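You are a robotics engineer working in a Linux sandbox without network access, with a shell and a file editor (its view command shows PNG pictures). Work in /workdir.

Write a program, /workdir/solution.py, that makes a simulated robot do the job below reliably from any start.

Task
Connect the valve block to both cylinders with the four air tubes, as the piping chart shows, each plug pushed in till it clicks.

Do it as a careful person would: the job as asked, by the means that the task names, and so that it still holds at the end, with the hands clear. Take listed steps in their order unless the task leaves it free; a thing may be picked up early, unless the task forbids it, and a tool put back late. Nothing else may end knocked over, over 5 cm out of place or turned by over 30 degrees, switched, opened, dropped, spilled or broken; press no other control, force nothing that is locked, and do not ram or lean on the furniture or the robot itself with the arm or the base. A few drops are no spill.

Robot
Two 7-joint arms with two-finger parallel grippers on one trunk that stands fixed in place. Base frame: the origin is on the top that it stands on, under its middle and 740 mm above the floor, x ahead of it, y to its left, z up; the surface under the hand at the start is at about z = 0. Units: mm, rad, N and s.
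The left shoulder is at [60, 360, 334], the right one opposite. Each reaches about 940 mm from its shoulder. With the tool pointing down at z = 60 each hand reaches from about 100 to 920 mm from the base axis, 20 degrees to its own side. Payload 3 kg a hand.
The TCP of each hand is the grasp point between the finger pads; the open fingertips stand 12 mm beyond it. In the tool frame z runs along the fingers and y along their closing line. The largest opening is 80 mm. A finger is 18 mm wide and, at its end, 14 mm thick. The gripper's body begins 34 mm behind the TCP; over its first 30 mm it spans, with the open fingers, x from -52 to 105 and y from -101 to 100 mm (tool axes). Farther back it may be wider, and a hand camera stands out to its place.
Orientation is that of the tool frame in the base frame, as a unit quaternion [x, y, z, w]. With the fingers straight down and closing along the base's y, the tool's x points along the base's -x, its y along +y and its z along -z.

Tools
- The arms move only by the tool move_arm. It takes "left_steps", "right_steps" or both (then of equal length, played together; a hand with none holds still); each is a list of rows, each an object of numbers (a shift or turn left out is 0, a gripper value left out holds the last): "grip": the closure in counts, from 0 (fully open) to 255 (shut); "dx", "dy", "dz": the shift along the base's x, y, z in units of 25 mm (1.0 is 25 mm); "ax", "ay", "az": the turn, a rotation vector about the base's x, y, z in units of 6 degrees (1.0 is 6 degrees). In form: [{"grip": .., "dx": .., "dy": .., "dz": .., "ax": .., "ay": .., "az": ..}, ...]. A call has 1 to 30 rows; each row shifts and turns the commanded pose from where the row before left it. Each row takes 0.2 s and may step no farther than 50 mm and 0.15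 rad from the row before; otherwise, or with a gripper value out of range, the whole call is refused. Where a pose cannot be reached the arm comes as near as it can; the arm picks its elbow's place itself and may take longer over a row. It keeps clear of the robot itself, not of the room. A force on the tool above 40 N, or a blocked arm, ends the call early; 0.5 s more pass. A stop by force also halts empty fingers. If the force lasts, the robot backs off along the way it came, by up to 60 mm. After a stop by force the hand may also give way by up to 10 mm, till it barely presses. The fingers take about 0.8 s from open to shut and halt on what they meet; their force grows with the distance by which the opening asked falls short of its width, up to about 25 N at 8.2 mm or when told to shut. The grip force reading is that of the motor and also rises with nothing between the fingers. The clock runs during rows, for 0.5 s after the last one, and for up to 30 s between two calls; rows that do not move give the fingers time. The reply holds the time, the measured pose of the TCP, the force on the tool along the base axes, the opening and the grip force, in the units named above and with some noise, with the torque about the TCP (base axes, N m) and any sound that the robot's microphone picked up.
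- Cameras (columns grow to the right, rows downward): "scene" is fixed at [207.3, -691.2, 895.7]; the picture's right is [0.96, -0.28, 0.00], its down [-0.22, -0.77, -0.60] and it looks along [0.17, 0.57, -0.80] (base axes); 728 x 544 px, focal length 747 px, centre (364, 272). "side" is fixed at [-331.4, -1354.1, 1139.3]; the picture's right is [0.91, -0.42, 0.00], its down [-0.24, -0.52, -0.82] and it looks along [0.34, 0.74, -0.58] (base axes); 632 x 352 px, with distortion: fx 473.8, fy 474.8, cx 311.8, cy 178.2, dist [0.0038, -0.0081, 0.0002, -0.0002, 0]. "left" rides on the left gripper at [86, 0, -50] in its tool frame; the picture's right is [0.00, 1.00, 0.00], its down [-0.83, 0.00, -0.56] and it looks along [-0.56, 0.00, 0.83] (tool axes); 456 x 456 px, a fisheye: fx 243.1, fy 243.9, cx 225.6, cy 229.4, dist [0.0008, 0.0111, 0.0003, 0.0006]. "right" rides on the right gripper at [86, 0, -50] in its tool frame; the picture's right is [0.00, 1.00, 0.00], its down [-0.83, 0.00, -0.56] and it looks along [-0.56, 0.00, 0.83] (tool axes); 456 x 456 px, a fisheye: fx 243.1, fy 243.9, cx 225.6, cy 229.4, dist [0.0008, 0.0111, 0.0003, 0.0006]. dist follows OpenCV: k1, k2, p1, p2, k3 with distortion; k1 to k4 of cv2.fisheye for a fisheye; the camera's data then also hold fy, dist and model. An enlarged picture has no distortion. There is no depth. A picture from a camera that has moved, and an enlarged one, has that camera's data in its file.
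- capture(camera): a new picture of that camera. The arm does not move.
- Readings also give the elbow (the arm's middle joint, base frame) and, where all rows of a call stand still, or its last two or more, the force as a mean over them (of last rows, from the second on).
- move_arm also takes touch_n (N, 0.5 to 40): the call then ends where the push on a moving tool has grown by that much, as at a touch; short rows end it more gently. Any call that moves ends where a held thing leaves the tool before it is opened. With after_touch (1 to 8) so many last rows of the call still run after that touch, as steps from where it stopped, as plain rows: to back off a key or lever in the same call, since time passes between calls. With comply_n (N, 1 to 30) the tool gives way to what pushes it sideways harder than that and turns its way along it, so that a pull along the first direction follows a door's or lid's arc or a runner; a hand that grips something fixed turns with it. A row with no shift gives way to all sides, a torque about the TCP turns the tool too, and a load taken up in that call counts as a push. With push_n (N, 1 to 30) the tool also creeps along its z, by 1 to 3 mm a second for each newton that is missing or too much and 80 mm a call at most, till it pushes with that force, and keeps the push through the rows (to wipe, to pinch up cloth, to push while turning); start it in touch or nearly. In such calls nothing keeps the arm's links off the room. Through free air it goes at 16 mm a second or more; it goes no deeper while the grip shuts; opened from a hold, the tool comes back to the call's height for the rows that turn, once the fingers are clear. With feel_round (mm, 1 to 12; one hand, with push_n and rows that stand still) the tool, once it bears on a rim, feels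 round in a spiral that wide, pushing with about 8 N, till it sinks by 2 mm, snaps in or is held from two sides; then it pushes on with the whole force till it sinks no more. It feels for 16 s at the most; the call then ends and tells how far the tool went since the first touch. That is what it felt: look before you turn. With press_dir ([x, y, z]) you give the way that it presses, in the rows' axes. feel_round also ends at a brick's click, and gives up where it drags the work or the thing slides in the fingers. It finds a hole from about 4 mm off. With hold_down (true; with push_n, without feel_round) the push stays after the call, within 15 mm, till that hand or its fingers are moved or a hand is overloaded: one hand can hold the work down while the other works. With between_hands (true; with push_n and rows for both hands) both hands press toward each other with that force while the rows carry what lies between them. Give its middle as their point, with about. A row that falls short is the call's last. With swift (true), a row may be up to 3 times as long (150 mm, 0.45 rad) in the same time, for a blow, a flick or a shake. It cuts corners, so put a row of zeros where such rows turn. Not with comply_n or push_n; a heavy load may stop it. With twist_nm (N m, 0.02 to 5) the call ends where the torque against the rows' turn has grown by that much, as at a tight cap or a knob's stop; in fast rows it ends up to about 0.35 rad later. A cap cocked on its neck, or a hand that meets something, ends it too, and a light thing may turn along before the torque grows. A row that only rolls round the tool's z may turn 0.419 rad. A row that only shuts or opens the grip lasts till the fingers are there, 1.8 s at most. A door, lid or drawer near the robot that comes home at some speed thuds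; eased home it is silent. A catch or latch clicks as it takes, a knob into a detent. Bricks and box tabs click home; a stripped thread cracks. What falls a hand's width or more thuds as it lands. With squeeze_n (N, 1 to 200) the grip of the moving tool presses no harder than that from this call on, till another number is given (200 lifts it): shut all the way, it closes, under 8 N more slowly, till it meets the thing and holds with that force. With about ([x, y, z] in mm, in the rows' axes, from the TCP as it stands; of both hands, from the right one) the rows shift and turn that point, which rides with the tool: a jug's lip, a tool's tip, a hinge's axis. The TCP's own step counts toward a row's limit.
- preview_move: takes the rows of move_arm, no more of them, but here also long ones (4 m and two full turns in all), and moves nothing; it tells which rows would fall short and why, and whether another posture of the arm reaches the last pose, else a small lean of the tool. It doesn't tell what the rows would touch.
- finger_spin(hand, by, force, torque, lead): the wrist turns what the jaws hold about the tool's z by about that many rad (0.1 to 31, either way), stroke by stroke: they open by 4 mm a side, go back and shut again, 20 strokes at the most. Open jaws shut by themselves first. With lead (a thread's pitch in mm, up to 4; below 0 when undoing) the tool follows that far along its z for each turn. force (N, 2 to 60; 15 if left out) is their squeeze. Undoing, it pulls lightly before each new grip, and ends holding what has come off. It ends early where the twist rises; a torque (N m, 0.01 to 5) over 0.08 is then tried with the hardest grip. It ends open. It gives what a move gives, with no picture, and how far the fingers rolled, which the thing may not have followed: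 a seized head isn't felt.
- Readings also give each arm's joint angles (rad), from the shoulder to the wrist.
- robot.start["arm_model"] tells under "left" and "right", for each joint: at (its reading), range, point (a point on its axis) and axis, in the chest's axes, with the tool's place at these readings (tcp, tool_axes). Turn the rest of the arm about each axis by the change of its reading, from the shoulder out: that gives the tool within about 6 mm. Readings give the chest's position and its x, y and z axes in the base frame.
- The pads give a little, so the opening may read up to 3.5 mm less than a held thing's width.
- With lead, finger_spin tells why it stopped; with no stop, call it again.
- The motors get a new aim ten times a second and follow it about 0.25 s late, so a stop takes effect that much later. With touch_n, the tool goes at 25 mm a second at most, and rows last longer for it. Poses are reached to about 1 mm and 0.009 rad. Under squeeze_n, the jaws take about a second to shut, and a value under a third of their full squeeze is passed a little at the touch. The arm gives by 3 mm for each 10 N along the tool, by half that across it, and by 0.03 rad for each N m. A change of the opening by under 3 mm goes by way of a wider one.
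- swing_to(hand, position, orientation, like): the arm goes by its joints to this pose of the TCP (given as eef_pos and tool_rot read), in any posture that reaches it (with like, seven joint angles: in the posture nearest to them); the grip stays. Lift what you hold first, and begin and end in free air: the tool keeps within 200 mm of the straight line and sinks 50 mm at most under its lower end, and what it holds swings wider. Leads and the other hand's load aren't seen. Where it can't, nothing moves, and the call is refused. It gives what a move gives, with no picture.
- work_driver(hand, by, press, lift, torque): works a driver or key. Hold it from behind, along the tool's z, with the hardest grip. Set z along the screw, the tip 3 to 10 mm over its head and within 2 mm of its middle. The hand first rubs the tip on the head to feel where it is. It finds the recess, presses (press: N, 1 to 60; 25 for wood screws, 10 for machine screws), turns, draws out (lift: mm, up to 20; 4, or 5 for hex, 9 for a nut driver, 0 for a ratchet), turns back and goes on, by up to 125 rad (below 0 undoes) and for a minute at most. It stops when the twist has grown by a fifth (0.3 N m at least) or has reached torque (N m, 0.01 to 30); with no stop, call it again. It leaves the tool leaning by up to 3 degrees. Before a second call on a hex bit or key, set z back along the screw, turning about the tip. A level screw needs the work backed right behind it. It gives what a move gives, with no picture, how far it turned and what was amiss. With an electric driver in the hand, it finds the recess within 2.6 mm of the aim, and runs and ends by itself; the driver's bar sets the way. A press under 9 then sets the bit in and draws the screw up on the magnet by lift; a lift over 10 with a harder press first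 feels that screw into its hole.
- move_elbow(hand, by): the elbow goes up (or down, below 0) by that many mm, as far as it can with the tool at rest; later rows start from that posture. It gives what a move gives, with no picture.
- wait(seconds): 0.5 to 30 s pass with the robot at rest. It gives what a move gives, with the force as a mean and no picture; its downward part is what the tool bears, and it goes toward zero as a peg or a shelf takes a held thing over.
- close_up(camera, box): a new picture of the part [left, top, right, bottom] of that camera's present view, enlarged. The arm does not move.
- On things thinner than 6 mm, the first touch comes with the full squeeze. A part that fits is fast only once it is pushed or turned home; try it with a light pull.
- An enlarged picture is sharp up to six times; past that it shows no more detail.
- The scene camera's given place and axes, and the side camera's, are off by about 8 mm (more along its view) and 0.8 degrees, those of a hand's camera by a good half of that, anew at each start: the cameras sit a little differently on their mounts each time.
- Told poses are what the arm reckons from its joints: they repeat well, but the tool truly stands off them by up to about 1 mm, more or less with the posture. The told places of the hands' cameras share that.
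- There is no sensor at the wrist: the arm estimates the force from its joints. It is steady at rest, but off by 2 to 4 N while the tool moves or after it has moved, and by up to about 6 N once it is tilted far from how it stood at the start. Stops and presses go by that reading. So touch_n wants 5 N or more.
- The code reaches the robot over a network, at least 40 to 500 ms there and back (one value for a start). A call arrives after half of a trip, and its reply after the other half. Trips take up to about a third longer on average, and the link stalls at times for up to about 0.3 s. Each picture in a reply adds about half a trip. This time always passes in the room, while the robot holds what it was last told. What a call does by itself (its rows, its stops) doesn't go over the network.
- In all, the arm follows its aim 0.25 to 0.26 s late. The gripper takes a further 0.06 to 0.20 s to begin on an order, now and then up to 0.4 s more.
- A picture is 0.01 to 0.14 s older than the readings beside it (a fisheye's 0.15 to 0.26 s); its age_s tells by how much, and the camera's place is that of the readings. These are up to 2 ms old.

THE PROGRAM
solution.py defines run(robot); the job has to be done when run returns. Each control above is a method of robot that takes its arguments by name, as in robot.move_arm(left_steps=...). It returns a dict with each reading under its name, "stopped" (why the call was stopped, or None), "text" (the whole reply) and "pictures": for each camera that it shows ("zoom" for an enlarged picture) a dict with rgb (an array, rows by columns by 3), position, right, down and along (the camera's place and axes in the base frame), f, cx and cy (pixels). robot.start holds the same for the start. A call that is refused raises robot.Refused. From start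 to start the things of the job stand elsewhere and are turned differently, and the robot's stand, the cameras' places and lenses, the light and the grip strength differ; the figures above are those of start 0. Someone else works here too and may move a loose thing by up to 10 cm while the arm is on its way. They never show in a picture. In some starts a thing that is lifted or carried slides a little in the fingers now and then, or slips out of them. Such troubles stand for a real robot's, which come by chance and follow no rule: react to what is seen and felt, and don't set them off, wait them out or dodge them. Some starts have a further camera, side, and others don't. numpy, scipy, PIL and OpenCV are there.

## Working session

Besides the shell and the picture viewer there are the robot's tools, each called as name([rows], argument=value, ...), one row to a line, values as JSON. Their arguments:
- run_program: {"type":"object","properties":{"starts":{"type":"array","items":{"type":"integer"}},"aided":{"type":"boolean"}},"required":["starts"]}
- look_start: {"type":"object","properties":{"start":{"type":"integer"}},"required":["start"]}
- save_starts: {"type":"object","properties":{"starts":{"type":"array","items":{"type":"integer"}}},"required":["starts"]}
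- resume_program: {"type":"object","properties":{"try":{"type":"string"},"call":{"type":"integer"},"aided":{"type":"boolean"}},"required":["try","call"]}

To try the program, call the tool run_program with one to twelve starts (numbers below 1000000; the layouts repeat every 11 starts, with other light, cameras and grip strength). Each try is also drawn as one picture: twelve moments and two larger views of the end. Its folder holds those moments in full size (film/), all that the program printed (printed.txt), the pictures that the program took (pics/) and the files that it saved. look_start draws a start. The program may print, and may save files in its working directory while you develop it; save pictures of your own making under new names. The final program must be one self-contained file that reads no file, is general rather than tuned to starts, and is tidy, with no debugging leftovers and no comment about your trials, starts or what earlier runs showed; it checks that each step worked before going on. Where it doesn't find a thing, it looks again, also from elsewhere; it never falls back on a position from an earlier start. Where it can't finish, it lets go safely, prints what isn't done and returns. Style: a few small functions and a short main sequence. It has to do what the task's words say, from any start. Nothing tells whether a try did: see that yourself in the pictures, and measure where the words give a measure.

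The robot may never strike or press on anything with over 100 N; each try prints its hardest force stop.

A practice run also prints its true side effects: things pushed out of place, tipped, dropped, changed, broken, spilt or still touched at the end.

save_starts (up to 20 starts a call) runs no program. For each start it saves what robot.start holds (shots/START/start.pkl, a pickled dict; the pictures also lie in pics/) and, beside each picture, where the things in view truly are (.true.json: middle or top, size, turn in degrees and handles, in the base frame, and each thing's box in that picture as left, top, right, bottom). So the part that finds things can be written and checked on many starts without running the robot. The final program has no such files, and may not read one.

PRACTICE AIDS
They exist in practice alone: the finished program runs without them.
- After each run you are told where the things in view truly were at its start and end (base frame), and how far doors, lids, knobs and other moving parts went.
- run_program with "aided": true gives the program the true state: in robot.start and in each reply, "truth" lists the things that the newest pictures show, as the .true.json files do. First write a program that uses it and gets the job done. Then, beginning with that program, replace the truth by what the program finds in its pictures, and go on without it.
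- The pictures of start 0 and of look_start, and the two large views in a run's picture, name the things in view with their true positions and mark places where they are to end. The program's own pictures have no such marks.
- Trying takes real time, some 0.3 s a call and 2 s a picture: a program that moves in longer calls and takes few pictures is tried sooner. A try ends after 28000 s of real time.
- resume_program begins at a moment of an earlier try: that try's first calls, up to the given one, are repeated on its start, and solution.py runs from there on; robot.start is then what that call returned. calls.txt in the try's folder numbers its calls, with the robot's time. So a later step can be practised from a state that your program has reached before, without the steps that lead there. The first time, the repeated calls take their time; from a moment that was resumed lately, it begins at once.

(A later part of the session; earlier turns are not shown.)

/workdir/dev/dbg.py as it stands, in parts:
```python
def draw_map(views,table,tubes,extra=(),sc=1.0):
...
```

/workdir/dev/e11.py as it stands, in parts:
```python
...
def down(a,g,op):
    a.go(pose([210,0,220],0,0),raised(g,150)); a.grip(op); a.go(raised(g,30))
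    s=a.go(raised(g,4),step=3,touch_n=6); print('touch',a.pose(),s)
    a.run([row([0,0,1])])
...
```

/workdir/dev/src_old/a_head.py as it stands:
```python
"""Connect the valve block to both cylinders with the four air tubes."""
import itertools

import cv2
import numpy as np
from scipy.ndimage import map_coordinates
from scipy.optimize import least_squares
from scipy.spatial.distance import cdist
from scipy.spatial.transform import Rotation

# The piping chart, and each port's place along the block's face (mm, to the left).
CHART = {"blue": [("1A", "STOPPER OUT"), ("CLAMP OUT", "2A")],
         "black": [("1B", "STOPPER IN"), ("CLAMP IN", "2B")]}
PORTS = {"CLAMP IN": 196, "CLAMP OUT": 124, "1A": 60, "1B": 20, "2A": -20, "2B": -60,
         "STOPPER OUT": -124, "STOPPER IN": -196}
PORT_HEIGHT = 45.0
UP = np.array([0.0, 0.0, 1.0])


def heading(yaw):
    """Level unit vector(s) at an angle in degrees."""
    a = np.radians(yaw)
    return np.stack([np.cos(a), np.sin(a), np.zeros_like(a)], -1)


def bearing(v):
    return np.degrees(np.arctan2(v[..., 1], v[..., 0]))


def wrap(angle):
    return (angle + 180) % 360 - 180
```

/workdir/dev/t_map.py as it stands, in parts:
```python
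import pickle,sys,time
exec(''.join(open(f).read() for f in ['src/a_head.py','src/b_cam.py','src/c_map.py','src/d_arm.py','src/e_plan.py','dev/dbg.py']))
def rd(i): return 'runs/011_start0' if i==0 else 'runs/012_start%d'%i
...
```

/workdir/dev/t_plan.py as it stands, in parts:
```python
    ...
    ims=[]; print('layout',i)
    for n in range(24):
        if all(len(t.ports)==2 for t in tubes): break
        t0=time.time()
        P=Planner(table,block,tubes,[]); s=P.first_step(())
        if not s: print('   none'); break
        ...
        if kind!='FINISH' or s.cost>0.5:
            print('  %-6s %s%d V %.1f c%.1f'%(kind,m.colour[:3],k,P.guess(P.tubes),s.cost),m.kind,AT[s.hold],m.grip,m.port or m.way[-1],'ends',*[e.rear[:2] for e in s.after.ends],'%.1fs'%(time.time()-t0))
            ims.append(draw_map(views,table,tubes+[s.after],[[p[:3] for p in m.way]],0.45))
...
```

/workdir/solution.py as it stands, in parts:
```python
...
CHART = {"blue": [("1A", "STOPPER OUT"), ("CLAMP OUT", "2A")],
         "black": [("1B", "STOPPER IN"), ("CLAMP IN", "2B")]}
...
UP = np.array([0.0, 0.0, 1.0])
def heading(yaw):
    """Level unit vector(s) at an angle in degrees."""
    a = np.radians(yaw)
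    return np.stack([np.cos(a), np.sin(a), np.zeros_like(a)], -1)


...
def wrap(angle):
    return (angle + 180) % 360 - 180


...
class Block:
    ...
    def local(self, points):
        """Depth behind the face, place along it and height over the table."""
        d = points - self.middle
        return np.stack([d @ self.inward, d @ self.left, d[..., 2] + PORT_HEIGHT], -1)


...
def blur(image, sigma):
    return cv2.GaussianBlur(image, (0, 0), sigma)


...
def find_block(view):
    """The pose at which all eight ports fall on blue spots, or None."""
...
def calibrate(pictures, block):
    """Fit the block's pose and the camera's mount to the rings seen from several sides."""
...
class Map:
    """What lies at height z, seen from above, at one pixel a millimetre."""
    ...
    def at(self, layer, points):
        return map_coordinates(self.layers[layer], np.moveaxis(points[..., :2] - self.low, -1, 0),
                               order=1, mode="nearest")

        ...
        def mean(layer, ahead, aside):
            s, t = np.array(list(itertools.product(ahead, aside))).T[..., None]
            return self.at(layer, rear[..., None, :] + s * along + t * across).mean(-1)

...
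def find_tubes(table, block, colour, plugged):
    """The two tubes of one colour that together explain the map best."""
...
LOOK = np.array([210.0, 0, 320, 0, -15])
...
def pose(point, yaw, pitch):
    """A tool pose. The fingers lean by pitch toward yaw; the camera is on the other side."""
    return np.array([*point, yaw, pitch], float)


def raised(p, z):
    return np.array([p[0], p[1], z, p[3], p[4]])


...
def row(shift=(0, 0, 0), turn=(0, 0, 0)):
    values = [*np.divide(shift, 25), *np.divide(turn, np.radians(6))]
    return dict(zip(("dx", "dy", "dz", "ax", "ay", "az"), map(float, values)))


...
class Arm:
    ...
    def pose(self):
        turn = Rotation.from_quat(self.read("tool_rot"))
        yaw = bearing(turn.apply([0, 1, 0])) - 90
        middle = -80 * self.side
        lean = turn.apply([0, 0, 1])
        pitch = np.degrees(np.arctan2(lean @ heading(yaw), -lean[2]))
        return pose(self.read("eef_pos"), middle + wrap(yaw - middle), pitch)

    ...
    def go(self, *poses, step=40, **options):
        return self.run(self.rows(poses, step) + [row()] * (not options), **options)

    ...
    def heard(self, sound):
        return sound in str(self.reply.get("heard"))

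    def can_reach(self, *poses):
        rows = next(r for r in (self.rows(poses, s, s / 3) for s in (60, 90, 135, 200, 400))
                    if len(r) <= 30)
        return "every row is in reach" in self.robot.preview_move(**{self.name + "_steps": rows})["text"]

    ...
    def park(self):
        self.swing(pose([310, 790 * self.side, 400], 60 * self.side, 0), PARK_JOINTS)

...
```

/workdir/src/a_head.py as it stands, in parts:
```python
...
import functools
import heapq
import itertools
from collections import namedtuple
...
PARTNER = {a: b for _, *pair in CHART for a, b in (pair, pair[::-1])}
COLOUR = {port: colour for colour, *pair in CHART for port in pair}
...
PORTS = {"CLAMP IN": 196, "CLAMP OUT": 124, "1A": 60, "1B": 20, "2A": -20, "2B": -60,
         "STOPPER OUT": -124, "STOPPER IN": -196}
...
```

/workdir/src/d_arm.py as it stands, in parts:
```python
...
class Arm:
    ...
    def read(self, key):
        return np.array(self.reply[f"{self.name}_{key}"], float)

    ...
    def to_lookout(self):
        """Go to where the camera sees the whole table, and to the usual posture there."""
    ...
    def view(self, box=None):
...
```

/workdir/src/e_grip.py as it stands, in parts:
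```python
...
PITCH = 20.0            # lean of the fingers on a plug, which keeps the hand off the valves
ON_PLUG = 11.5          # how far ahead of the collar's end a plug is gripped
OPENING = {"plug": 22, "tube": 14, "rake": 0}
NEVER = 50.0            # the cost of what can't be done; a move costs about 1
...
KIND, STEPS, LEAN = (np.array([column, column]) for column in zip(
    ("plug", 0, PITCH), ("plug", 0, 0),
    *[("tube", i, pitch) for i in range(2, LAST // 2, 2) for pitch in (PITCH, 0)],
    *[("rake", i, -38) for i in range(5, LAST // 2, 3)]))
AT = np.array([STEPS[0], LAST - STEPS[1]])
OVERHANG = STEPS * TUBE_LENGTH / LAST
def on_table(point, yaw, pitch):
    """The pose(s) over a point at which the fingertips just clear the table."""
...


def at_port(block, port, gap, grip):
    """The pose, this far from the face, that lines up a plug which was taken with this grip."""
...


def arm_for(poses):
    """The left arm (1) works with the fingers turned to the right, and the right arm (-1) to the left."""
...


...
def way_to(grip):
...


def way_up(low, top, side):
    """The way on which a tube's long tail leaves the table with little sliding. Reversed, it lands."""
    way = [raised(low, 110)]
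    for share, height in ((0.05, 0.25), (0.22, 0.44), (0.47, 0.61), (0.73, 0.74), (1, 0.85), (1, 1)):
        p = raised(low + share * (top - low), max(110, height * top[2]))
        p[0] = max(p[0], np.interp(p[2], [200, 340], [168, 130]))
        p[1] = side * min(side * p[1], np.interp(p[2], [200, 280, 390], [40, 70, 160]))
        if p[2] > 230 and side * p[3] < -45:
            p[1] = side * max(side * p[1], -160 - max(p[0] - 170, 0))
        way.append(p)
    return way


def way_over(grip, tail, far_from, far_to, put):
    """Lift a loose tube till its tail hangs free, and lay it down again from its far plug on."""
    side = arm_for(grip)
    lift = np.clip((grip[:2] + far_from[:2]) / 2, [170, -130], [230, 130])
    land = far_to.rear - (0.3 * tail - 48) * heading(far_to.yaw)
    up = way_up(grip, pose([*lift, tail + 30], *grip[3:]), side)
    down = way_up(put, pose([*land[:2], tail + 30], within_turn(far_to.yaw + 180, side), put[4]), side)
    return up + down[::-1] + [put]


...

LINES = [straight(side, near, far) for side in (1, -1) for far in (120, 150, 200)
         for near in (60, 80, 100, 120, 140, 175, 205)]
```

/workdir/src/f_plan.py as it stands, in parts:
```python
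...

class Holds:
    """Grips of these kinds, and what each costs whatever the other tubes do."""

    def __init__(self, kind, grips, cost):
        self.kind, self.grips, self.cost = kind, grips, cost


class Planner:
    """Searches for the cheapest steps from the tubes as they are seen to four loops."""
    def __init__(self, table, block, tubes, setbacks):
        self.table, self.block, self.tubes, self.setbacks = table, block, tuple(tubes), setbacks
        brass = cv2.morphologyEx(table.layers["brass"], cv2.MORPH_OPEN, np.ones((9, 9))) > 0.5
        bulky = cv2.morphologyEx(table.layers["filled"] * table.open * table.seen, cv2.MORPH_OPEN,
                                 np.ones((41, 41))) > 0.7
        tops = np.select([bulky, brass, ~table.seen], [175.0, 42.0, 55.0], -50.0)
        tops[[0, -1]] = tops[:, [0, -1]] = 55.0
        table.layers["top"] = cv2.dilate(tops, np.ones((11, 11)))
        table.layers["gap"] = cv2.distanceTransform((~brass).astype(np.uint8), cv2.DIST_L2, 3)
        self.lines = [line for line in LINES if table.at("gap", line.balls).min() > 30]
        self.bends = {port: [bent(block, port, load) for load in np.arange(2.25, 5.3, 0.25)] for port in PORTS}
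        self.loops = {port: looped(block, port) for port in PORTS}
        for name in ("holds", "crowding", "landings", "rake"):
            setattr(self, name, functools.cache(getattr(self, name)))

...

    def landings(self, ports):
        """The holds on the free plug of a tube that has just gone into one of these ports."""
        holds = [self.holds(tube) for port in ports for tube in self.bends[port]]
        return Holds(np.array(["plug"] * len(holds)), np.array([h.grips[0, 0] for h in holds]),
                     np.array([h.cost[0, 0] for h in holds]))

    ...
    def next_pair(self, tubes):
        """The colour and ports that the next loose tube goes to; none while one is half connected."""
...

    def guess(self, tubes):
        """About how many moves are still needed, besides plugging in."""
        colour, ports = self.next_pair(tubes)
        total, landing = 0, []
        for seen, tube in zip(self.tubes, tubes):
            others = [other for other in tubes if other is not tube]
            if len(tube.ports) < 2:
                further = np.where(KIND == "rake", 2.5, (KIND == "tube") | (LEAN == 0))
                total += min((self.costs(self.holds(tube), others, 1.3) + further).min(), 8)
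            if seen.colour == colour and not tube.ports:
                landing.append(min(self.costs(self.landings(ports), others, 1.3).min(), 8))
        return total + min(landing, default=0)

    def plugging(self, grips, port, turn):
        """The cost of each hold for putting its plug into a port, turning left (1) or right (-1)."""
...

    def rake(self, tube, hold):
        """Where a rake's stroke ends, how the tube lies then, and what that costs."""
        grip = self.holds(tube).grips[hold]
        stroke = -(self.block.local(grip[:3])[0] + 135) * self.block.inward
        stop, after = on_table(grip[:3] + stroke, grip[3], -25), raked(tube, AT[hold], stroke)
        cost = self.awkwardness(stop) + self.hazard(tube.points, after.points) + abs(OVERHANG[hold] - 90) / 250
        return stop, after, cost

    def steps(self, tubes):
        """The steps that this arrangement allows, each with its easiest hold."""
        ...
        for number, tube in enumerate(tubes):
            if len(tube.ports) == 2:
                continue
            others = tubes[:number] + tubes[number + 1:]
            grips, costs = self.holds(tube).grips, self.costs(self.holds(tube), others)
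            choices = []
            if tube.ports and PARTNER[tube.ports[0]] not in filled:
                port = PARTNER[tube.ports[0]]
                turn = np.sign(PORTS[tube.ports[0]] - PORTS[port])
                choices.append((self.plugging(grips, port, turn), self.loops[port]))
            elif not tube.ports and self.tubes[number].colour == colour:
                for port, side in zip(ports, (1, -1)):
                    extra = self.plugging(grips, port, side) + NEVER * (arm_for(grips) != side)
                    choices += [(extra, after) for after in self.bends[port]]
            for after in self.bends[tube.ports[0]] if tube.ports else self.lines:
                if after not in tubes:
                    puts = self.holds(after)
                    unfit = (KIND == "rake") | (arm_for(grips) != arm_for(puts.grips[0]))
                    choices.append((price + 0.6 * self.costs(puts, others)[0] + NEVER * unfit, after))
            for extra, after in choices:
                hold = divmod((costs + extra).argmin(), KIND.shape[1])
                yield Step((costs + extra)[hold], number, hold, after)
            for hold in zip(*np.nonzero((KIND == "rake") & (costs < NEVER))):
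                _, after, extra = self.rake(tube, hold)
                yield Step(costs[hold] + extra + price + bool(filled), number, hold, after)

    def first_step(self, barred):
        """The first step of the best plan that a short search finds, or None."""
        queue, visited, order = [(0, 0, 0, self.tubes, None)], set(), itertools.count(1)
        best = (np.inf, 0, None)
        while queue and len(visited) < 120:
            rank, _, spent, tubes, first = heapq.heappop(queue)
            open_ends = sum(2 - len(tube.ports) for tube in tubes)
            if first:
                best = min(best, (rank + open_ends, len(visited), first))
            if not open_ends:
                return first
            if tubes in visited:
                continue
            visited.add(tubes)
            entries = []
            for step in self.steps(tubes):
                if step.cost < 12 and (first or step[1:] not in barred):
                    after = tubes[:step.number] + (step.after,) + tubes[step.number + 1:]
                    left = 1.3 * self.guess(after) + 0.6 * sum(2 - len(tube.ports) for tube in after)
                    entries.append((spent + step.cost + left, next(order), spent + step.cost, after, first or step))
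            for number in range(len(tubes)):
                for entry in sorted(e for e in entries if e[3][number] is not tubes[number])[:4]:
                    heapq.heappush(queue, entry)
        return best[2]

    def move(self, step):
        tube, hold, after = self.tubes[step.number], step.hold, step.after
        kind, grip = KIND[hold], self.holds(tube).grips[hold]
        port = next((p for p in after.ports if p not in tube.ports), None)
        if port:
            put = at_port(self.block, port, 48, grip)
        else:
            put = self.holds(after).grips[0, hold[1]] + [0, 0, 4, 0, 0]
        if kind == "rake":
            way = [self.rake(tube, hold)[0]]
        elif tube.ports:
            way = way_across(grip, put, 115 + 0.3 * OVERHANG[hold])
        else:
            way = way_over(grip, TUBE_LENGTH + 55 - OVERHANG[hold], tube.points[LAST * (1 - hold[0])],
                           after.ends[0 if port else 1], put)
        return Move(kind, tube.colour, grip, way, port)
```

```bash
cd /workdir && python - <<'EOF'
s=open('src/a_head.py').read()
s=s.replace('import heapq\n','')
open('src/a_head.py','w').write(s)
s=open('src/e_grip.py').read()
s=s.replace("np.interp(p[2], [200, 340], [168, 130])","np.interp(p[2], [200, 280, 340], [168, 140, 95])")
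s=s.replace("for far in (120, 150, 200)","for far in (100, 130, 160, 200)")
open('src/e_grip.py','w').write(s)
s=open('src/f_plan.py').read()
a=s.index('    def guess('); b=s.index('    def rake(')
s=s[:a]+'''    def plugging(self, tube, port):
        """The cost of each hold for putting its plug into a port, so that a plain loop comes of it."""
        grips = self.holds(tube).grips
        turn = np.sign(PORTS[PARTNER[port]] - PORTS[port])
        clear_of_valves = (LEAN == PITCH) | (abs(PORTS[port]) > 170)
        in_reach = (LEAN == 0) | (arm_for(grips) * self.block.port(port)[1] > -315)
        fits = (KIND == "plug") & (grips[..., 3] * turn < 30 * bool(tube.ports)) & clear_of_valves & in_reach
        return np.where(fits, 0.1 * (LEAN == 0) + 1.5 * (turn < 0 and not tube.ports), NEVER)

    def guess(self, tubes):
        """About how many moves are still needed, besides plugging in."""
        colour, ports = self.next_pair(tubes)
        total, starts = 0, []
        for seen, tube in zip(self.tubes, tubes):
            if len(tube.ports) == 2:
                continue
            others = [other for other in tubes if other is not tube]
            costs = self.costs(self.holds(tube), others, 1.3)
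            usual = self.plugging(tube, PARTNER[tube.ports[0]] if tube.ports else "2B")
            moves = min((costs + np.minimum(usual, FURTHER)).min(), 8)
            total += moves
            if seen.colour == colour and not tube.ports:
                starts += [(costs + np.minimum(self.plugging(tube, port), FURTHER + extra)).min() - moves
                           + self.costs(self.landings(port), others, 1.3).min()
                           for port, extra in zip(ports, (0, 1.5))]
        return total + min(min(starts, default=0), 8)

'''+s[b:]
s=s.replace('''    def landings(self, ports):
        """The holds on the free plug of a tube that has just gone into one of these ports."""
        holds = [self.holds(tube) for port in ports for tube in self.bends[port]]''','''    def landings(self, port):
        """The holds on the free plug of a tube that has just gone into this port."""
        holds = [self.holds(tube) for tube in self.bends[port]]''')
s=s.replace('"landings", "rake"):','"landings", "plugging", "rake", "ranked"):')
s=s.replace('''                turn = np.sign(PORTS[tube.ports[0]] - PORTS[port])
                choices.append((self.plugging(grips, port, turn), self.loops[port]))''','''                choices.append((self.plugging(tube, port), self.loops[port]))''')
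s=s.replace('''                for port, side in zip(ports, (1, -1)):
                    extra = self.plugging(grips, port, side) + NEVER * (arm_for(grips) != side)
                    choices += [(extra, after) for after in self.bends[port]]''','''                choices += [(self.plugging(tube, port), after) for port in ports for after in self.bends[port]]''')
a=s.index('    def first_step('); b=s.index('    def move(')
s=s[:a]+'''    def ranked(self, tubes):
        """(step, the arrangement after it), the most promising first."""
        now, options = self.guess(tubes), []
        for step in self.steps(tubes):
            if step.cost < 12:
                after = tubes[:step.number] + (step.after,) + tubes[step.number + 1:]
                plugs = len(step.after.ports) - len(tubes[step.number].ports)
                gain = now - self.guess(after)
                rank = step.cost - 1.3 * gain - 0.5 * plugs + 3 * (gain < 0.2 and not plugs)
                options.append((rank, step, after))
        return [option[1:] for option in sorted(options, key=lambda option: option[0])]

    def cost_to_finish(self, tubes):
        """The cost of going on with the most promising step each time."""
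        total, passed = 0, {tubes}
        while any(len(tube.ports) < 2 for tube in tubes):
            option = next((o for o in self.ranked(tubes) if o[1] not in passed), None)
            if not option or len(passed) > 18:
                return total + 3 * sum(2 - len(tube.ports) for tube in tubes)
            total, tubes = total + option[0].cost, option[1]
            passed.add(tubes)
        return total

    def best_steps(self):
        """The steps for now, best first: the promising ones are judged by playing them to the end."""
        options = self.ranked(self.tubes)
        sorts = [(step.number, KIND[step.hold] == "rake", len(step.after.ports)) for step, _ in options]
        played = [option for i, option in enumerate(options) if sorts[:i].count(sorts[i]) < 2][:9]
        if not played or len(played[0][0].after.ports) < 2:
            played.sort(key=lambda option: 1.1 * option[0].cost + self.cost_to_finish(option[1]))
        return [step for step, _ in played] + [step for step, _ in options]

'''+s[b:]
s=s.replace('''

class Holds:''','''# About how many moves follow a hold that doesn't lead to a port.
FURTHER = np.where(KIND == "rake", 2.5, 1 + OVERHANG / 300)


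class Holds:''').replace('port")\n# About','port")\n# About')
open('src/f_plan.py','w').write(s)
s=open('dev/t_plan.py').read()
s=s.replace("s=P.first_step(())","s=(P.best_steps() or [None])[0]").replace("range(24)","range(19)")
s=s.replace("V %.1f c%.1f'%(kind,m.colour[:3],k,P.guess(P.tubes),s.cost)","V %.1f/%.1f c%.1f'%(kind,m.colour[:3],k,P.guess(P.tubes),P.cost_to_finish(P.tubes[:k]+(s.after,)+P.tubes[k+1:]),s.cost)")
open('dev/t_plan.py','w').write(s)
EOF
sed -n 1,14p src/f_plan.py
export OMP_NUM_THREADS=1 OPENBLAS_NUM_THREADS=1; (python dev/t_plan.py l 0 1 2 > v/p0.txt 2>&1 &  python dev/t_plan.py l 3 4 5 > v/p1.txt 2>&1; wait; cat v/p0.txt v/p1.txt)
```

```text
# ---------------------------------------------------------------- choosing the next move

# A step of a plan: the tube with this number, taken by this hold, comes to lie like after.
Step = namedtuple("Step", "cost number hold after")
# A step made ready for an arm: grip, go along way, then push the plug into port or let go.
Move = namedtuple("Move", "kind colour grip way port")
# About how many moves follow a hold that doesn't lead to a port.
FURTHER = np.where(KIND == "rake", 2.5, 1 + OVERHANG / 300)


class Holds:
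    """Grips of these kinds, and what each costs whatever the other tubes do."""

    def __init__(self, kind, grips, cost):
layout 0
  relay  blu0 V 8.1/12.6 c1.2 tube 40 [  97. -134.   13.  -89.    0.] [ 117. -148.   17.  -87.    0.] ends [ 120. -196.] [100. 175.] 2.7s
  rake   blu1 V 7.7/10.8 c1.8 rake 20 [ 264.  -94.   16. -180.  -38.] [ 189.  -94.   16. -180.  -25.] ends [213.  61.] [ 203. -297.] 2.5s
  relay  bla3 V 6.8/9.3 c1.3 tube 36 [187. 174.  13. 105.   0.] [144. 115.  17.  93.   0.] ends [140. 196.] [ 160. -175.] 2.7s
  relay  blu1 V 7.2/8.0 c1.3 plug 0 [218.  71.  16.  64.  20.] [ 56. 207.  20. 112.  20.] ends [ 60. 196.] [ 200. -149.] 2.9s
  relay  bla3 V 4.4/5.9 c1.8 tube 40 [ 157. -127.   13.  -87.    0.] [  69. -148.   17. -101.    0.] ends [  60. -196.] [130. 169.] 1.9s
  rake   bla2 V 2.7/4.6 c1.3 rake 41 [306.  58.  16. 180. -38.] [188.  58.  16. 180. -25.] ends [ 225. -268.] [181.  98.] 1.9s
  relay  bla2 V 2.3/3.3 c1.0 plug 46 [182. 110.  16.  81.  20.] [206. 207.  20.  83.  20.] ends [205. 196.] [ 160. -173.] 1.7s
  START  bla2 V 1.9/2.2 c1.2 plug 46 [ 159. -185.   13.  -97.    0.] STOPPER IN ends [206.  51.] [ 291. -235.] 1.0s
  START  blu0 V 1.4/2.0 c0.1 plug 0 [ 121. -207.   16.  -87.   20.] STOPPER OUT ends [181. 125.] [ 291. -163.] 1.2s
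  START  blu1 V 1.2/0.4 c1.7 plug 0 [ 56. 207.  16. 112.  20.] CLAMP OUT ends [ 121. -196.] [290.  85.] 0.4s
  START  bla3 V 0.2/0.2 c0.0 plug 0 [  58. -207.   16. -101.   20.] 2B ends [167. 188.] [291. -99.] 0.2s
   15 cycles
layout 1
  rake   bla2 V 9.4/12.9 c1.3 rake 8 [ 235. -126.   16. -180.  -38.] [ 191. -127.   16. -180.  -25.] ends [ 171. -192.] [267. 178.] 1.8s
  START  bla2 V 8.3/12.8 c0.1 plug 0 [ 170. -203.   16.  -94.   20.] STOPPER IN ends [184.  53.] [ 294. -235.] 1.6s
  relay  blu1 V 8.2/11.5 c1.4 tube 34 [101. 140.  13.  74.   0.] [115.  99.  17.  87.   0.] ends [120. 196.] [ 100. -175.] 1.6s
  START  blu1 V 7.2/10.9 c0.5 plug 46 [  99. -187.   16.  -93.   20.] STOPPER OUT ends [184. 125.] [ 294. -163.] 1.2s
  rake   blu0 V 6.7/8.5 c2.3 rake 32 [251. 130.  16. 180. -38.] [191. 130.  16. 180. -25.] ends [ 273. -127.] [155. 242.] 0.6s
  relay  blu0 V 5.4/7.1 c1.4 tube 36 [166. 162.  13. 103.   0.] [100. 115.  17.  90.   0.] ends [100. 196.] [ 100. -176.] 0.5s
  START  blu0 V 4.7/6.6 c0.5 plug 46 [ 100. -188.   16.  -90.   20.] 2A ends [ 70. 199.] [293. -59.] 0.5s
  relay  bla3 V 4.4/0.2 c6.4 tube 40 [ 215. -267.   13. -105.    0.] [ 100. -147.   17.  -90.    0.] ends [ 100. -196.] [100. 176.] 0.3s
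  START  bla3 V 0.2/0.2 c0.0 plug 0 [ 100. -208.   16.  -90.   20.] 2B ends [209. 187.] [293. -99.] 0.2s
   13 cycles
layout 2
  relay  bla2 V 6.3/7.0 c1.3 tube 42 [ 199. -232.   16. -102.   20.] [ 196. -165.   20.  -74.   20.] ends [ 205. -196.] [100. 161.] 3.5s
  relay  blu0 V 5.1/5.8 c1.2 plug 0 [  65. -201.   16. -119.   20.] [  59. -207.   20.  -96.   20.] ends [  60. -196.] [100. 174.] 2.4s
  rake   blu1 V 3.3/4.5 c1.3 rake 29 [307.  58.  16. 180. -38.] [190.  58.  16. 180. -25.] ends [ 295. -178.] [160. 196.] 1.9s
  relay  bla3 V 2.2/3.0 c1.5 tube 40 [ 145. -116.   13.  -84.    0.] [ 117. -148.   17.  -87.    0.] ends [ 120. -196.] [100. 175.] 2.1s
  START  bla2 V 1.5/2.9 c0.1 plug 0 [ 208. -207.   16.  -74.   20.] STOPPER IN ends [208.  50.] [ 292. -236.] 2.0s
  START  blu0 V 1.1/2.5 c0.0 plug 0 [  59. -207.   16.  -96.   20.] STOPPER OUT ends [208. 122.] [ 292. -164.] 1.9s
  START  blu1 V 2.2/0.9 c1.5 plug 46 [159. 207.  16.  90.  20.] CLAMP OUT ends [  69. -175.] [292.  84.] 0.7s
  FINISH blu1 V 0.8/0.3 c0.6 plug 0 [  67. -186.   16. -104.   20.] 2A ends [292.  84.] [292. -60.] 0.4s
  START  bla3 V 0.3/0.2 c0.1 plug 0 [ 121. -207.   16.  -87.   20.] 2B ends [208. 186.] [ 292. -100.] 0.3s
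   12 cycles
layout 3
  relay  bla2 V 8.9/11.8 c1.0 plug 0 [208. 154.  16.  91.  20.] [207. 207.  20.  78.  20.] ends [205. 196.] [ 130. -168.] 3.9s
  rake   bla3 V 8.1/9.4 c1.6 rake 29 [ 298.  -56.   16. -180.  -38.] [ 189.  -56.   16. -180.  -25.] ends [ 306. -291.] [145.  81.] 2.2s
  START  bla2 V 6.8/8.5 c0.9 plug 46 [ 128. -180.   13. -102.    0.] STOPPER IN ends [207. -50.] [ 291. -336.] 2.1s
  relay  blu1 V 5.0/6.1 c2.1 plug 46 [106. -94.  13. 133.   0.] [205. 207.  17.  89.   0.] ends [205. 196.] [ 200. -176.] 1.3s
  relay  blu0 V 4.1/4.1 c2.0 tube 34 [  53. -121.   13. -105.    0.] [100. -99.  17. -90.   0.] ends [ 100. -196.] [100. 176.] 1.3s
  START  blu0 V 2.3/4.1 c0.0 plug 0 [ 100. -208.   16.  -90.   20.] STOPPER OUT ends [207.  22.] [ 291. -264.] 0.9s
  relay  blu1 V 3.4/2.4 c1.5 tube 10 [204. 115.  13.  89.   0.] [100. 115.  17.  90.   0.] ends [100. 196.] [ 100. -176.] 0.8s
  START  blu1 V 1.9/1.7 c0.6 plug 46 [ 100. -188.   16.  -90.   20.] 2A ends [207. 126.] [ 291. -160.] 0.4s
  START  bla3 V 1.0/0.1 c1.6 plug 46 [143.  92.  13.  98.   0.] CLAMP IN ends [  69. -203.] [291.  56.] 0.2s
   13 cycles
layout 4
  relay  bla2 V 6.5/9.8 c1.3 tube 12 [ 121. -154.   13.  -85.    0.] [115. -99.  17. -87.   0.] ends [ 120. -196.] [100. 175.] 2.3s
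  relay  blu1 V 5.0/8.3 c1.5 tube 6 [ 183. -157.   13.  -89.    0.] [  65. -148.   17.  -96.    0.] ends [  60. -196.] [100. 174.] 2.5s
  relay  blu0 V 2.9/6.7 c1.6 tube 38 [ 198. -255.   16. -114.   20.] [ 167. -132.   20.  -83.   20.] ends [ 175. -196.] [130. 173.] 2.5s
  START  bla2 V 1.5/6.6 c0.0 plug 0 [ 121. -207.   16.  -87.   20.] STOPPER IN ends [183.  52.] [ 293. -235.] 2.3s
  FINISH bla2 V 4.1/5.6 c1.1 plug 0 [187.  63.  16.  71.  20.] 1B ends [ 293. -235.] [292. -19.] 0.9s
  START  blu1 V 3.0/5.6 c0.0 plug 0 [  59. -207.   16.  -96.   20.] STOPPER OUT ends [183. 124.] [ 293. -163.] 1.8s
  relay  bla3 V 3.0/4.2 c1.4 tube 36 [219.  31.  13.  86.   0.] [ 84. 115.  17.  93.   0.] ends [ 80. 196.] [ 100. -175.] 1.2s
  relay  bla3 V 2.4/2.7 c1.3 tube 40 [  97. -127.   13.  -87.    0.] [  96. -150.   17. -109.    0.] ends [  80. -196.] [200. 156.] 0.6s
  START  blu0 V 1.1/0.6 c2.0 plug 46 [129. 185.  16.  97.  20.] CLAMP OUT ends [ 123. -196.] [292.  85.] 0.6s
  START  bla3 V 0.2/0.2 c0.0 plug 0 [  76. -207.   16. -109.   20.] 2B ends [207. 187.] [292. -99.] 0.3s
   13 cycles
layout 5
  rake   blu1 V 8.8/17.4 c7.7 rake 35 [ 290.  -43.   16. -180.  -38.] [ 190.  -44.   16. -180.  -25.] ends [ 279. -328.] [174.  46.] 3.5s
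  relay  blu0 V 8.7/15.5 c1.7 plug 46 [ 66. 159.  13.  83.   0.] [208. 207.  17.  74.   0.] ends [205. 196.] [ 100. -161.] 4.4s
  relay  blu0 V 9.6/9.6 c1.6 tube 42 [ 109. -130.   13. -106.    0.] [  82. -164.   17.  -93.    0.] ends [  80. -196.] [100. 175.] 3.8s
  relay  bla2 V 7.7/7.9 c1.3 tube 12 [ 145. -154.   13.  -96.    0.] [137. -99.  17. -88.   0.] ends [ 140. -196.] [130. 176.] 2.5s
  relay  blu1 V 6.4/6.2 c1.8 plug 46 [175.  57.  16.  86.  20.] [ 56. 207.  20. 112.  20.] ends [ 60. 196.] [ 200. -149.] 2.5s
  rake   bla3 V 3.8/5.0 c1.2 rake 41 [254.  73.  16. 180. -38.] [190.  73.  16. 180. -25.] ends [ 229. -258.] [173. 113.] 2.7s
  START  bla2 V 2.5/5.0 c0.0 plug 0 [ 140. -207.   16.  -88.   20.] STOPPER IN ends [208.  49.] [ 294. -236.] 2.4s
  relay  bla3 V 3.2/3.5 c1.5 plug 46 [174. 125.  16.  85.  20.] [140. 207.  20.  88.  20.] ends [140. 196.] [ 130. -176.] 1.8s
  START  blu0 V 2.5/3.3 c0.2 plug 0 [  79. -207.   16.  -93.   20.] STOPPER OUT ends [195. 123.] [ 293. -164.] 1.4s
  START  blu1 V 2.2/1.7 c1.7 plug 0 [ 56. 207.  16. 112.  20.] CLAMP OUT ends [  71. -176.] [292.  84.] 0.7s
  START  bla3 V 1.2/0.2 c1.1 plug 46 [ 130. -187.   16.  -92.   20.] 2B ends [207. 185.] [ 293. -100.] 0.2s
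   15 cycles
```

```bash
cd /workdir && python - <<'EOF'
s=open('src/f_plan.py').read()
s=s.replace('''            moves = min((costs + np.minimum(usual, FURTHER)).min(), 8)''','''            moves = min((costs + np.minimum(usual, further)).min(), 8)''')
s=s.replace('''np.minimum(self.plugging(tube, port), FURTHER + extra)''','''np.minimum(self.plugging(tube, port), further + extra)''')
s=s.replace('''        total, starts = 0, []
''','''        further = FURTHER + LATE_RAKE * (KIND == "rake") * any(tube.ports for tube in tubes)
        total, starts = 0, []
''')
s=s.replace("price + bool(filled), number","price + LATE_RAKE * bool(filled), number")
s=s.replace('''1 + OVERHANG / 300)
''','''1 + OVERHANG / 300)
LATE_RAKE = 2.5         # raking is best done before any tube is in a port
''')
open('src/f_plan.py','w').write(s)
s=open('src/e_grip.py').read()
s=s.replace("    return up + down[::-1] + [put]","    return up + down[-1:] * 4 + down[::-1] + [put]")
open('src/e_grip.py','w').write(s)
EOF
cat > src/g_act.py <<'EOF'
# ---------------------------------------------------------------- looking

SURVEY = ([25, 75, 225, 275], [127, 75, 327, 275], [226, 75, 426, 275])
AIM = [128, 72, 328, 272]


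def stand_back(arm):
    here = arm.pose()
    arm.go(*[raised(p, max(p[2], here[2])) for p in way_to(here)[::-1]])
    arm.to_lookout()


def locate_block(arm):
    """Find the ports, and with them how this arm's camera sits. Gives whether that worked."""
    for aside in (0, -60, 60):
        arm.go(LOOK + [0, aside, 0, 0, 0])
        views = [arm.view()]
        block = find_block(views[0])
        if block:
            x, y = min(block.middle[0] - 75, 300), block.middle[1] / 2
            for place in ([x - 20, y, 190, 0, 0], [x, y + 70, 130, -35, 0],
                          [x, y, 110, 0, PITCH], [x, y - 70, 130, 35, 0]):
                arm.go(np.array(place))
                views.append(arm.view())
            stand_back(arm)
            fit = calibrate([view.picture for view in views], block)
            if fit:
                arm.block, arm.mount = fit
                return True
    return False


def survey(arm, plugged, aside):
    """A map of the table and the tubes on it, seen from the lookout or from beside it."""
    if aside:
        arm.go(LOOK + [0, aside, 0, 0, 0])
    views = [arm.view(box) for box in SURVEY]
    table = Map(views, arm.block, 6, (-60, -500), (arm.block.middle[0] + 30, 380))
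    tubes = [tube for colour in ("blue", "black") for tube in
             find_tubes(table, arm.block, colour, [port for port in sorted(plugged) if COLOUR[port] == colour])]
    return table, tubes


def aim(arm, move):
    """Look again from over a grip. Gives the grip put right, or None if the tube isn't there."""
    grip, ahead = move.grip, heading(move.grip[3])
    spot = grip[:3] * [1, 1, 0] + (7 if move.kind == "plug" else 4) * UP
    near = Map([arm.view(AIM)], arm.block, spot[2], spot[:2] - 75, spot[:2] + 75)
    if move.kind == "plug":
        for end in near.plugs(move.colour, near.open):
            shift, turn = end.rear + ON_PLUG * heading(end.yaw) - spot, wrap(end.yaw - grip[3])
            if end.score > 0.35 and np.linalg.norm(shift) < 14 and abs(turn) < 25:
                return grip + [*shift, turn, 0]
        return None
    aside, turn = (a.reshape(-1, 1) for a in np.meshgrid(np.arange(-9, 9.1, 0.5), np.arange(-20, 21, 4)))
    shifts = aside * np.cross(UP, ahead)
    lines = spot + shifts[:, None] + np.arange(-10, 11, 2)[:, None] * heading(grip[3] + turn)
    near.layers["soft"] = blur(near.layers[move.colour], 2)
    fit = near.at("soft", lines).mean(1) - 0.005 * abs(aside[:, 0])
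    return grip + [*shifts[fit.argmax()], 0, 0] if fit.max() > 0.4 else None


# ---------------------------------------------------------------- handling tubes

WIDTHS = {"plug": (12, 17.5), "tube": (2.5, 8)}


def holding(arm, kind):
    return WIDTHS[kind][0] < arm.read("opening") < WIDTHS[kind][1]


def lower(arm, grip):
    """Bring the fingers down to a grip, feeling for what is in the way. Gives whether they got there."""
    if arm.go(raised(grip, grip[2] + 25), step=25):
        return False
    if arm.go(grip, step=5, touch_n=8) and arm.pose()[2] > grip[2] + 2:
        arm.go(grip, step=2, touch_n=8)
    return arm.pose()[2] < grip[2] + 2.5


def take(arm, move):
    """Grip a tube. Gives the pose at which the fingers have it, or None."""
    if arm.go(*way_to(move.grip)):
        return None
    arm.grip(OPENING[move.kind])
    grip = aim(arm, move)
    if grip is not None and lower(arm, grip):
        arm.grip(0)
        if holding(arm, move.kind):
            return arm.pose()
        arm.grip(OPENING[move.kind])
    return None


def carry(arm, kind, way):
    """Take what the fingers hold along a way. Gives whether it came to the end of it."""
    if arm.go(*way[:-1], step=18) or not holding(arm, kind):
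        return False
    arm.go(way[-1], step=5, touch_n=10)
    return holding(arm, kind) and arm.pose()[2] < way[-1][2] + 12


def put_back(arm, kind, way):
    """Go back along a way, as far as the fingers have come, and let go where it began."""
    if holding(arm, kind):
        here = np.linalg.norm(np.array(way)[1:, :3] - arm.pose()[:3], axis=1).argmin() + 1
        carry(arm, kind, way[here:0:-1] + [way[0] + [0, 0, 3, 0, 0]])
    arm.grip(OPENING[kind])


def rake(arm, move):
    """Draw a tube away from the block with the shut fingers."""
    if not arm.go(*way_to(move.grip)):
        arm.grip(0)
        lower(arm, move.grip)
        if arm.pose()[2] < move.grip[2] + 4:
            arm.go(move.way[0], step=5, touch_n=12)


def press(arm, port, grip):
    """Push the held plug toward its seat. Gives whether it clicked."""
    arm.heard("snap")
    arm.go(at_port(arm.block, port, 13, grip), step=2, touch_n=24)
    return arm.heard("snap")


def regrip(arm, port, grip):
    """Take hold of the plug that is in a port. Gives whether there is one."""
    arm.grip(OPENING["plug"])
    arm.go(at_port(arm.block, port, 27, grip), step=5, touch_n=10)
    arm.grip(0)
    return holding(arm, "plug")


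def push_home(arm, port, grip):
    """Push the held plug into its port, feeling for the hole if it meets the rim. Gives whether it clicked."""
    arm.go(at_port(arm.block, port, 48, grip), step=5)
    if press(arm, port, grip):
        return True
    if arm.block.local(arm.pose()[:3])[0] < -27:
        arm.run([row()] * 3, push_n=22, feel_round=6, press_dir=arm.block.inward.tolist())
        if arm.heard("snap"):
            return True
    in_hole = arm.block.local(arm.pose()[:3])[0] > -27
    return in_hole and any(regrip(arm, port, grip) and press(arm, port, grip) for _ in range(2))


def leave_port(arm, port, grip):
    arm.grip(OPENING["plug"] + 2)
    arm.go(at_port(arm.block, port, 33, grip), step=5)


def perform(arm, move):
    """Make a move. Gives whether it went as meant."""
    if move.kind == "rake":
        rake(arm, move)
        return False
    grip = take(arm, move)
    if grip is None:
        return False
    done = carry(arm, move.kind, move.way)
    if done and move.port:
        done = push_home(arm, move.port, grip)
        if done:
            leave_port(arm, move.port, grip)
            return True
        arm.go(move.way[-1], step=5)
    if done:
        arm.grip(OPENING[move.kind] + 2)
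    else:
        put_back(arm, move.kind, [grip] + move.way)
    return done


def still_home(arm, port):
    """Feel for the plug in a port and press it in again. Gives whether it is there."""
    pitch = PITCH * (arm.side * arm.block.port(port)[1] > -315)
    grip = on_table(0 * UP, 0, pitch)
    seat = at_port(arm.block, port, 27, grip)
    arm.go(raised(seat, 130))
    arm.grip(OPENING["plug"])
    there = lower(arm, seat) and regrip(arm, port, grip)
    if there:
        press(arm, port, grip)
        leave_port(arm, port, grip)
    arm.go(raised(arm.pose(), 130))
    return there


# ---------------------------------------------------------------- the job

class Job:
    def __init__(self, robot):
        self.arms = {side: Arm(robot, side) for side in (1, -1)}
        self.arm = None         # the one at work; the other is parked
        self.plugged = set()
        self.setbacks = []      # (pose, cost) of grips that were out of reach or came to nothing

    def use(self, side):
        if self.arm is not self.arms[side]:
            if self.arm:
                self.arm.park()
            self.arm = self.arms[side]
            self.arm.to_lookout()
        return self.arm

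    def get_ready(self):
        for arm in self.arms.values():
            arm.park()
        return all(locate_block(self.use(side)) for side in (1, -1))

    def choose(self, table, tubes):
        """The best move whose whole way an arm can go, with that arm at hand, or None."""
        for _ in range(6):
            planner = Planner(table, self.arm.block, tubes, self.setbacks)
            for move in map(planner.move, planner.best_steps()[:25]):
                arm, approach = self.use(arm_for(move.grip).item()), way_to(move.grip) + [move.grip]
                if arm.can_reach(*approach, *move.way):
                    return move
                if not arm.can_reach(*approach):
                    self.setbacks.append((move.grip, NEVER))
                    break
            else:
                return None
        return None

    def check_ports(self):
        """After the sound of a plug coming out, find out which ones are still in."""
        while any([arm.heard("pop") for arm in self.arms.values()]):
            arm = self.use(1)
            self.plugged = {port for port in sorted(self.plugged, key=PORTS.get) if still_home(arm, port)}
            stand_back(arm)

    def connect(self):
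        """Look, make the best move, and so on till all the ports are filled."""
        views = itertools.cycle((70, -70, 35, -35))
        for _ in range(45):
            table, tubes = survey(self.arm, self.plugged, 0)
            if len(tubes) < len(CHART):
                table, tubes = survey(self.arm, self.plugged, next(views))
            if len(self.plugged) == len(PORTS):
                return
            move = self.choose(table, tubes) or self.choose(*survey(self.arm, self.plugged, next(views)))
            if not move:
                return
            if not perform(self.arm, move):
                self.setbacks.append((move.grip, 1.0))
            elif move.port:
                self.plugged.add(move.port)
            stand_back(self.arm)
            self.check_ports()


def run(robot):
    job = Job(robot)
    if job.get_ready():
        job.connect()
    job.arm.park()
    missing = [port for port in PORTS if port not in job.plugged]
    print("Not done: no plug in " + ", ".join(missing) if missing else "All four tubes are connected.")
EOF
cat > dev/wrap.py <<'EOF'
# ===== practice-only wrapper =====
import pickle,time,traceback
np.set_printoptions(precision=1,suppress=True,linewidth=200)
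_log=open('log.txt','a'); _n=[0]; _J=[None]; _last={}; _t0=time.time()
def log(*a):
    print('%6.1f'%_last.get('t',0),*a,file=_log,flush=True)
def _wrap(cls,name,post=None,pre=None):
    f=globals()[name] if cls is None else getattr(cls,name)
    def g(*a,**k):
        if pre: pre(*a,**k)
        r=f(*a,**k)
        if post: post(r,*a,**k)
        return r
    if cls is None: globals()[name]=g
    else: setattr(cls,name,g)
_mapinit=Map.__init__
def _mi(self,views,*a): _mapinit(self,views,*a); self.views=views; _last['map']=self
Map.__init__=_mi
def _call(r,s,control,**k):
    if r.get('truth') is not None and r.get('pictures'): _last['truth']=r.get('truth')
    if r.get('time_s') is not None: _last['t']=r['time_s']
    if control=='preview_move': _last['preview']=r['text']; return
    h=r.get('heard'); st=r.get('stopped')
    if h or (st and 'as much as was asked' not in st):
        log('       ',control,'heard',h,'stop',st and st[:130],np.array(r.get(s.name+'_eef_pos',[])),{a:b for a,b in k.items() if 'steps' not in a and control=='move_arm'})
_wrap(Arm,'call',_call)
def _survey(r,arm,plugged,aside):
    table,tubes=r; _n[0]+=1; _last['table'],_last['tubes']=r
    cv2.imwrite('m%02d.jpg'%_n[0],draw_map(table.views,table,tubes))
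    pickle.dump(dict(pics=[v.picture for v in table.views],mount=arm.mount,block=arm.block.pose,plugged=set(plugged),truth=_last.get('truth'),setbacks=list(_J[0].setbacks)),open('m%02d.pkl'%_n[0],'wb'))
    log('#%d'%_n[0],arm.name,aside or '','cpu %.0f'%time.process_time(),' | '.join(t.colour[:3]+str(i)+' '+' '.join('-' if not e else e.port or '(%d,%d,%d)'%(*e.rear[:2],e.yaw) for e in t.ends) for i,t in enumerate(tubes)))
    if _n[0]>MAXN or time.time()-_t0>3000: raise KeyboardInterrupt
_wrap(None,'survey',_survey)
_wrap(Job,'get_ready',pre=lambda s:_J.__setitem__(0,s))
_wrap(None,'locate_block',lambda r,a:log('block',a.name,r and a.block.pose))
def _mv(m,P,s): _last['step']=s
_wrap(Planner,'move',_mv)
def _perf(arm,m):
    s=_last['step']; tb=_last['tubes'][s.number]
    kind='FINISH' if len(s.after.ports)==2 else 'START' if m.port else 'RAKE' if m.kind=='rake' else 'BEND' if tb.ports else 'RELAY'
    log('  ',kind,m.colour[:3]+str(s.number),'c%.1f'%s.cost,m.kind,AT[s.hold],m.grip.round().astype(int),m.port or '','->',*['(%d,%d,%d)'%(*e.rear[:2],e.yaw) for e in s.after.ends if not e.port])
    t=_last['table']; cv2.imwrite('m%02d.jpg'%_n[0],draw_map(t.views,t,_last['tubes'],[[m.grip[:3]]+[p[:3] for p in m.way],s.after.points[::3]]))
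_wrap(None,'perform',lambda r,a,m:r or m.kind=='rake' or log('     FAILED',a.pose(),a.read('opening')),_perf)
def _aim(r,arm,h):
    m=_last['map']; ex=[]
    if r is not None:
        u,n=heading(r[3]),heading(r[3]+90); w=OPENING[h.kind]/2
        ex=[[r[:3]+a*u+sg*b*n for a,b in ((-6,w),(12,w),(12,w+14),(-6,w+14),(-6,w))] for sg in (1,-1)]
    cv2.imwrite('a%02d.jpg'%_n[0],draw_map(m.views,m,[],ex,2.5))
    pickle.dump(dict(pics=[v.picture for v in m.views],mount=arm.mount,block=arm.block.pose,truth=_last.get('truth'),move=tuple(h)),open('a%02d.pkl'%_n[0],'wb'))
    if r is None or abs(r-h.grip).max()>4: log('     aim',None if r is None else r-h.grip)
_wrap(None,'aim',_aim)
_wrap(None,'lower',lambda r,a,g:r or log('     lower failed',a.pose(),g))
def _hand(a,tag):
    if not INHAND: return
    pic=a.view([176,280,276,380]).picture; p=a.pose()
    cv2.imwrite('%s%02d.jpg'%(tag,_n[0]),pic['rgb'][::-1,::-1,::-1])
    T=[t for t in _last.get('truth') or [] if 'tube plug' in t['name']]; rel=None
    if T:
        t=min(T,key=lambda t:np.linalg.norm(np.array(t['centre'])-p[:3])); d=np.array(t['centre'])-p[:3]
        rel=(np.array([d@heading(p[3]),d@heading(p[3]+90),d[2]]),t.get('tilt'),round(t['centre'][2]))
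    pickle.dump(dict(pic=pic,mount=a.mount,pose=p,rel=rel,block=a.block.pose),open('%s%02d.pkl'%(tag,_n[0]),'wb'))
    log('     inhand',rel)
_wrap(None,'take',lambda r,a,m:r is None and log('     take failed op',a.read('opening'),'z %.1f'%a.pose()[2]))
_wrap(None,'carry',lambda r,a,k,w:r or log('     carry failed op',a.read('opening'),a.pose()))
_wrap(None,'push_home',None,lambda a,p,g:_hand(a,'p'))
_wrap(None,'press',lambda r,a,p,g:log('     press',p,r,a.block.local(a.pose()[:3])-[0,PORTS[p],0],a.read('ft_force')))
_wrap(None,'regrip',lambda r,a,p,g:log('     regrip',p,r,a.read('opening')))
_wrap(Arm,'can_reach',lambda r,s,*p:r or log('     unreachable',s.name,len(p),p[2].round(),p[-1].round(),_last['preview'][:150].replace('\n',' ')))
_main=run
def run(robot):
    try: _main(robot)
    except KeyboardInterrupt: log('CAP')
    except Exception:
        log(traceback.format_exc()); raise
    log('END plugged',len(_J[0].plugged),'real %.0f'%(time.time()-_t0))
EOF
cat > build.sh <<'EOF'
#!/bin/bash
# build.sh [final|dev|lite|exp FILE] [MAXN]
cd /workdir
cat src/*.py > solution.py
if [ "$1" = exp ]; then cat dev/dbg.py $2 >> solution.py
elif [ "$1" != final ]; then echo "INHAND=$([ "$1" = lite ] && echo False || echo True); MAXN=${2:-26}" >> solution.py; cat dev/dbg.py dev/wrap.py >> solution.py; fi
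python -m py_compile solution.py
EOF
./build.sh dev 20
```

```text
(no output)
```

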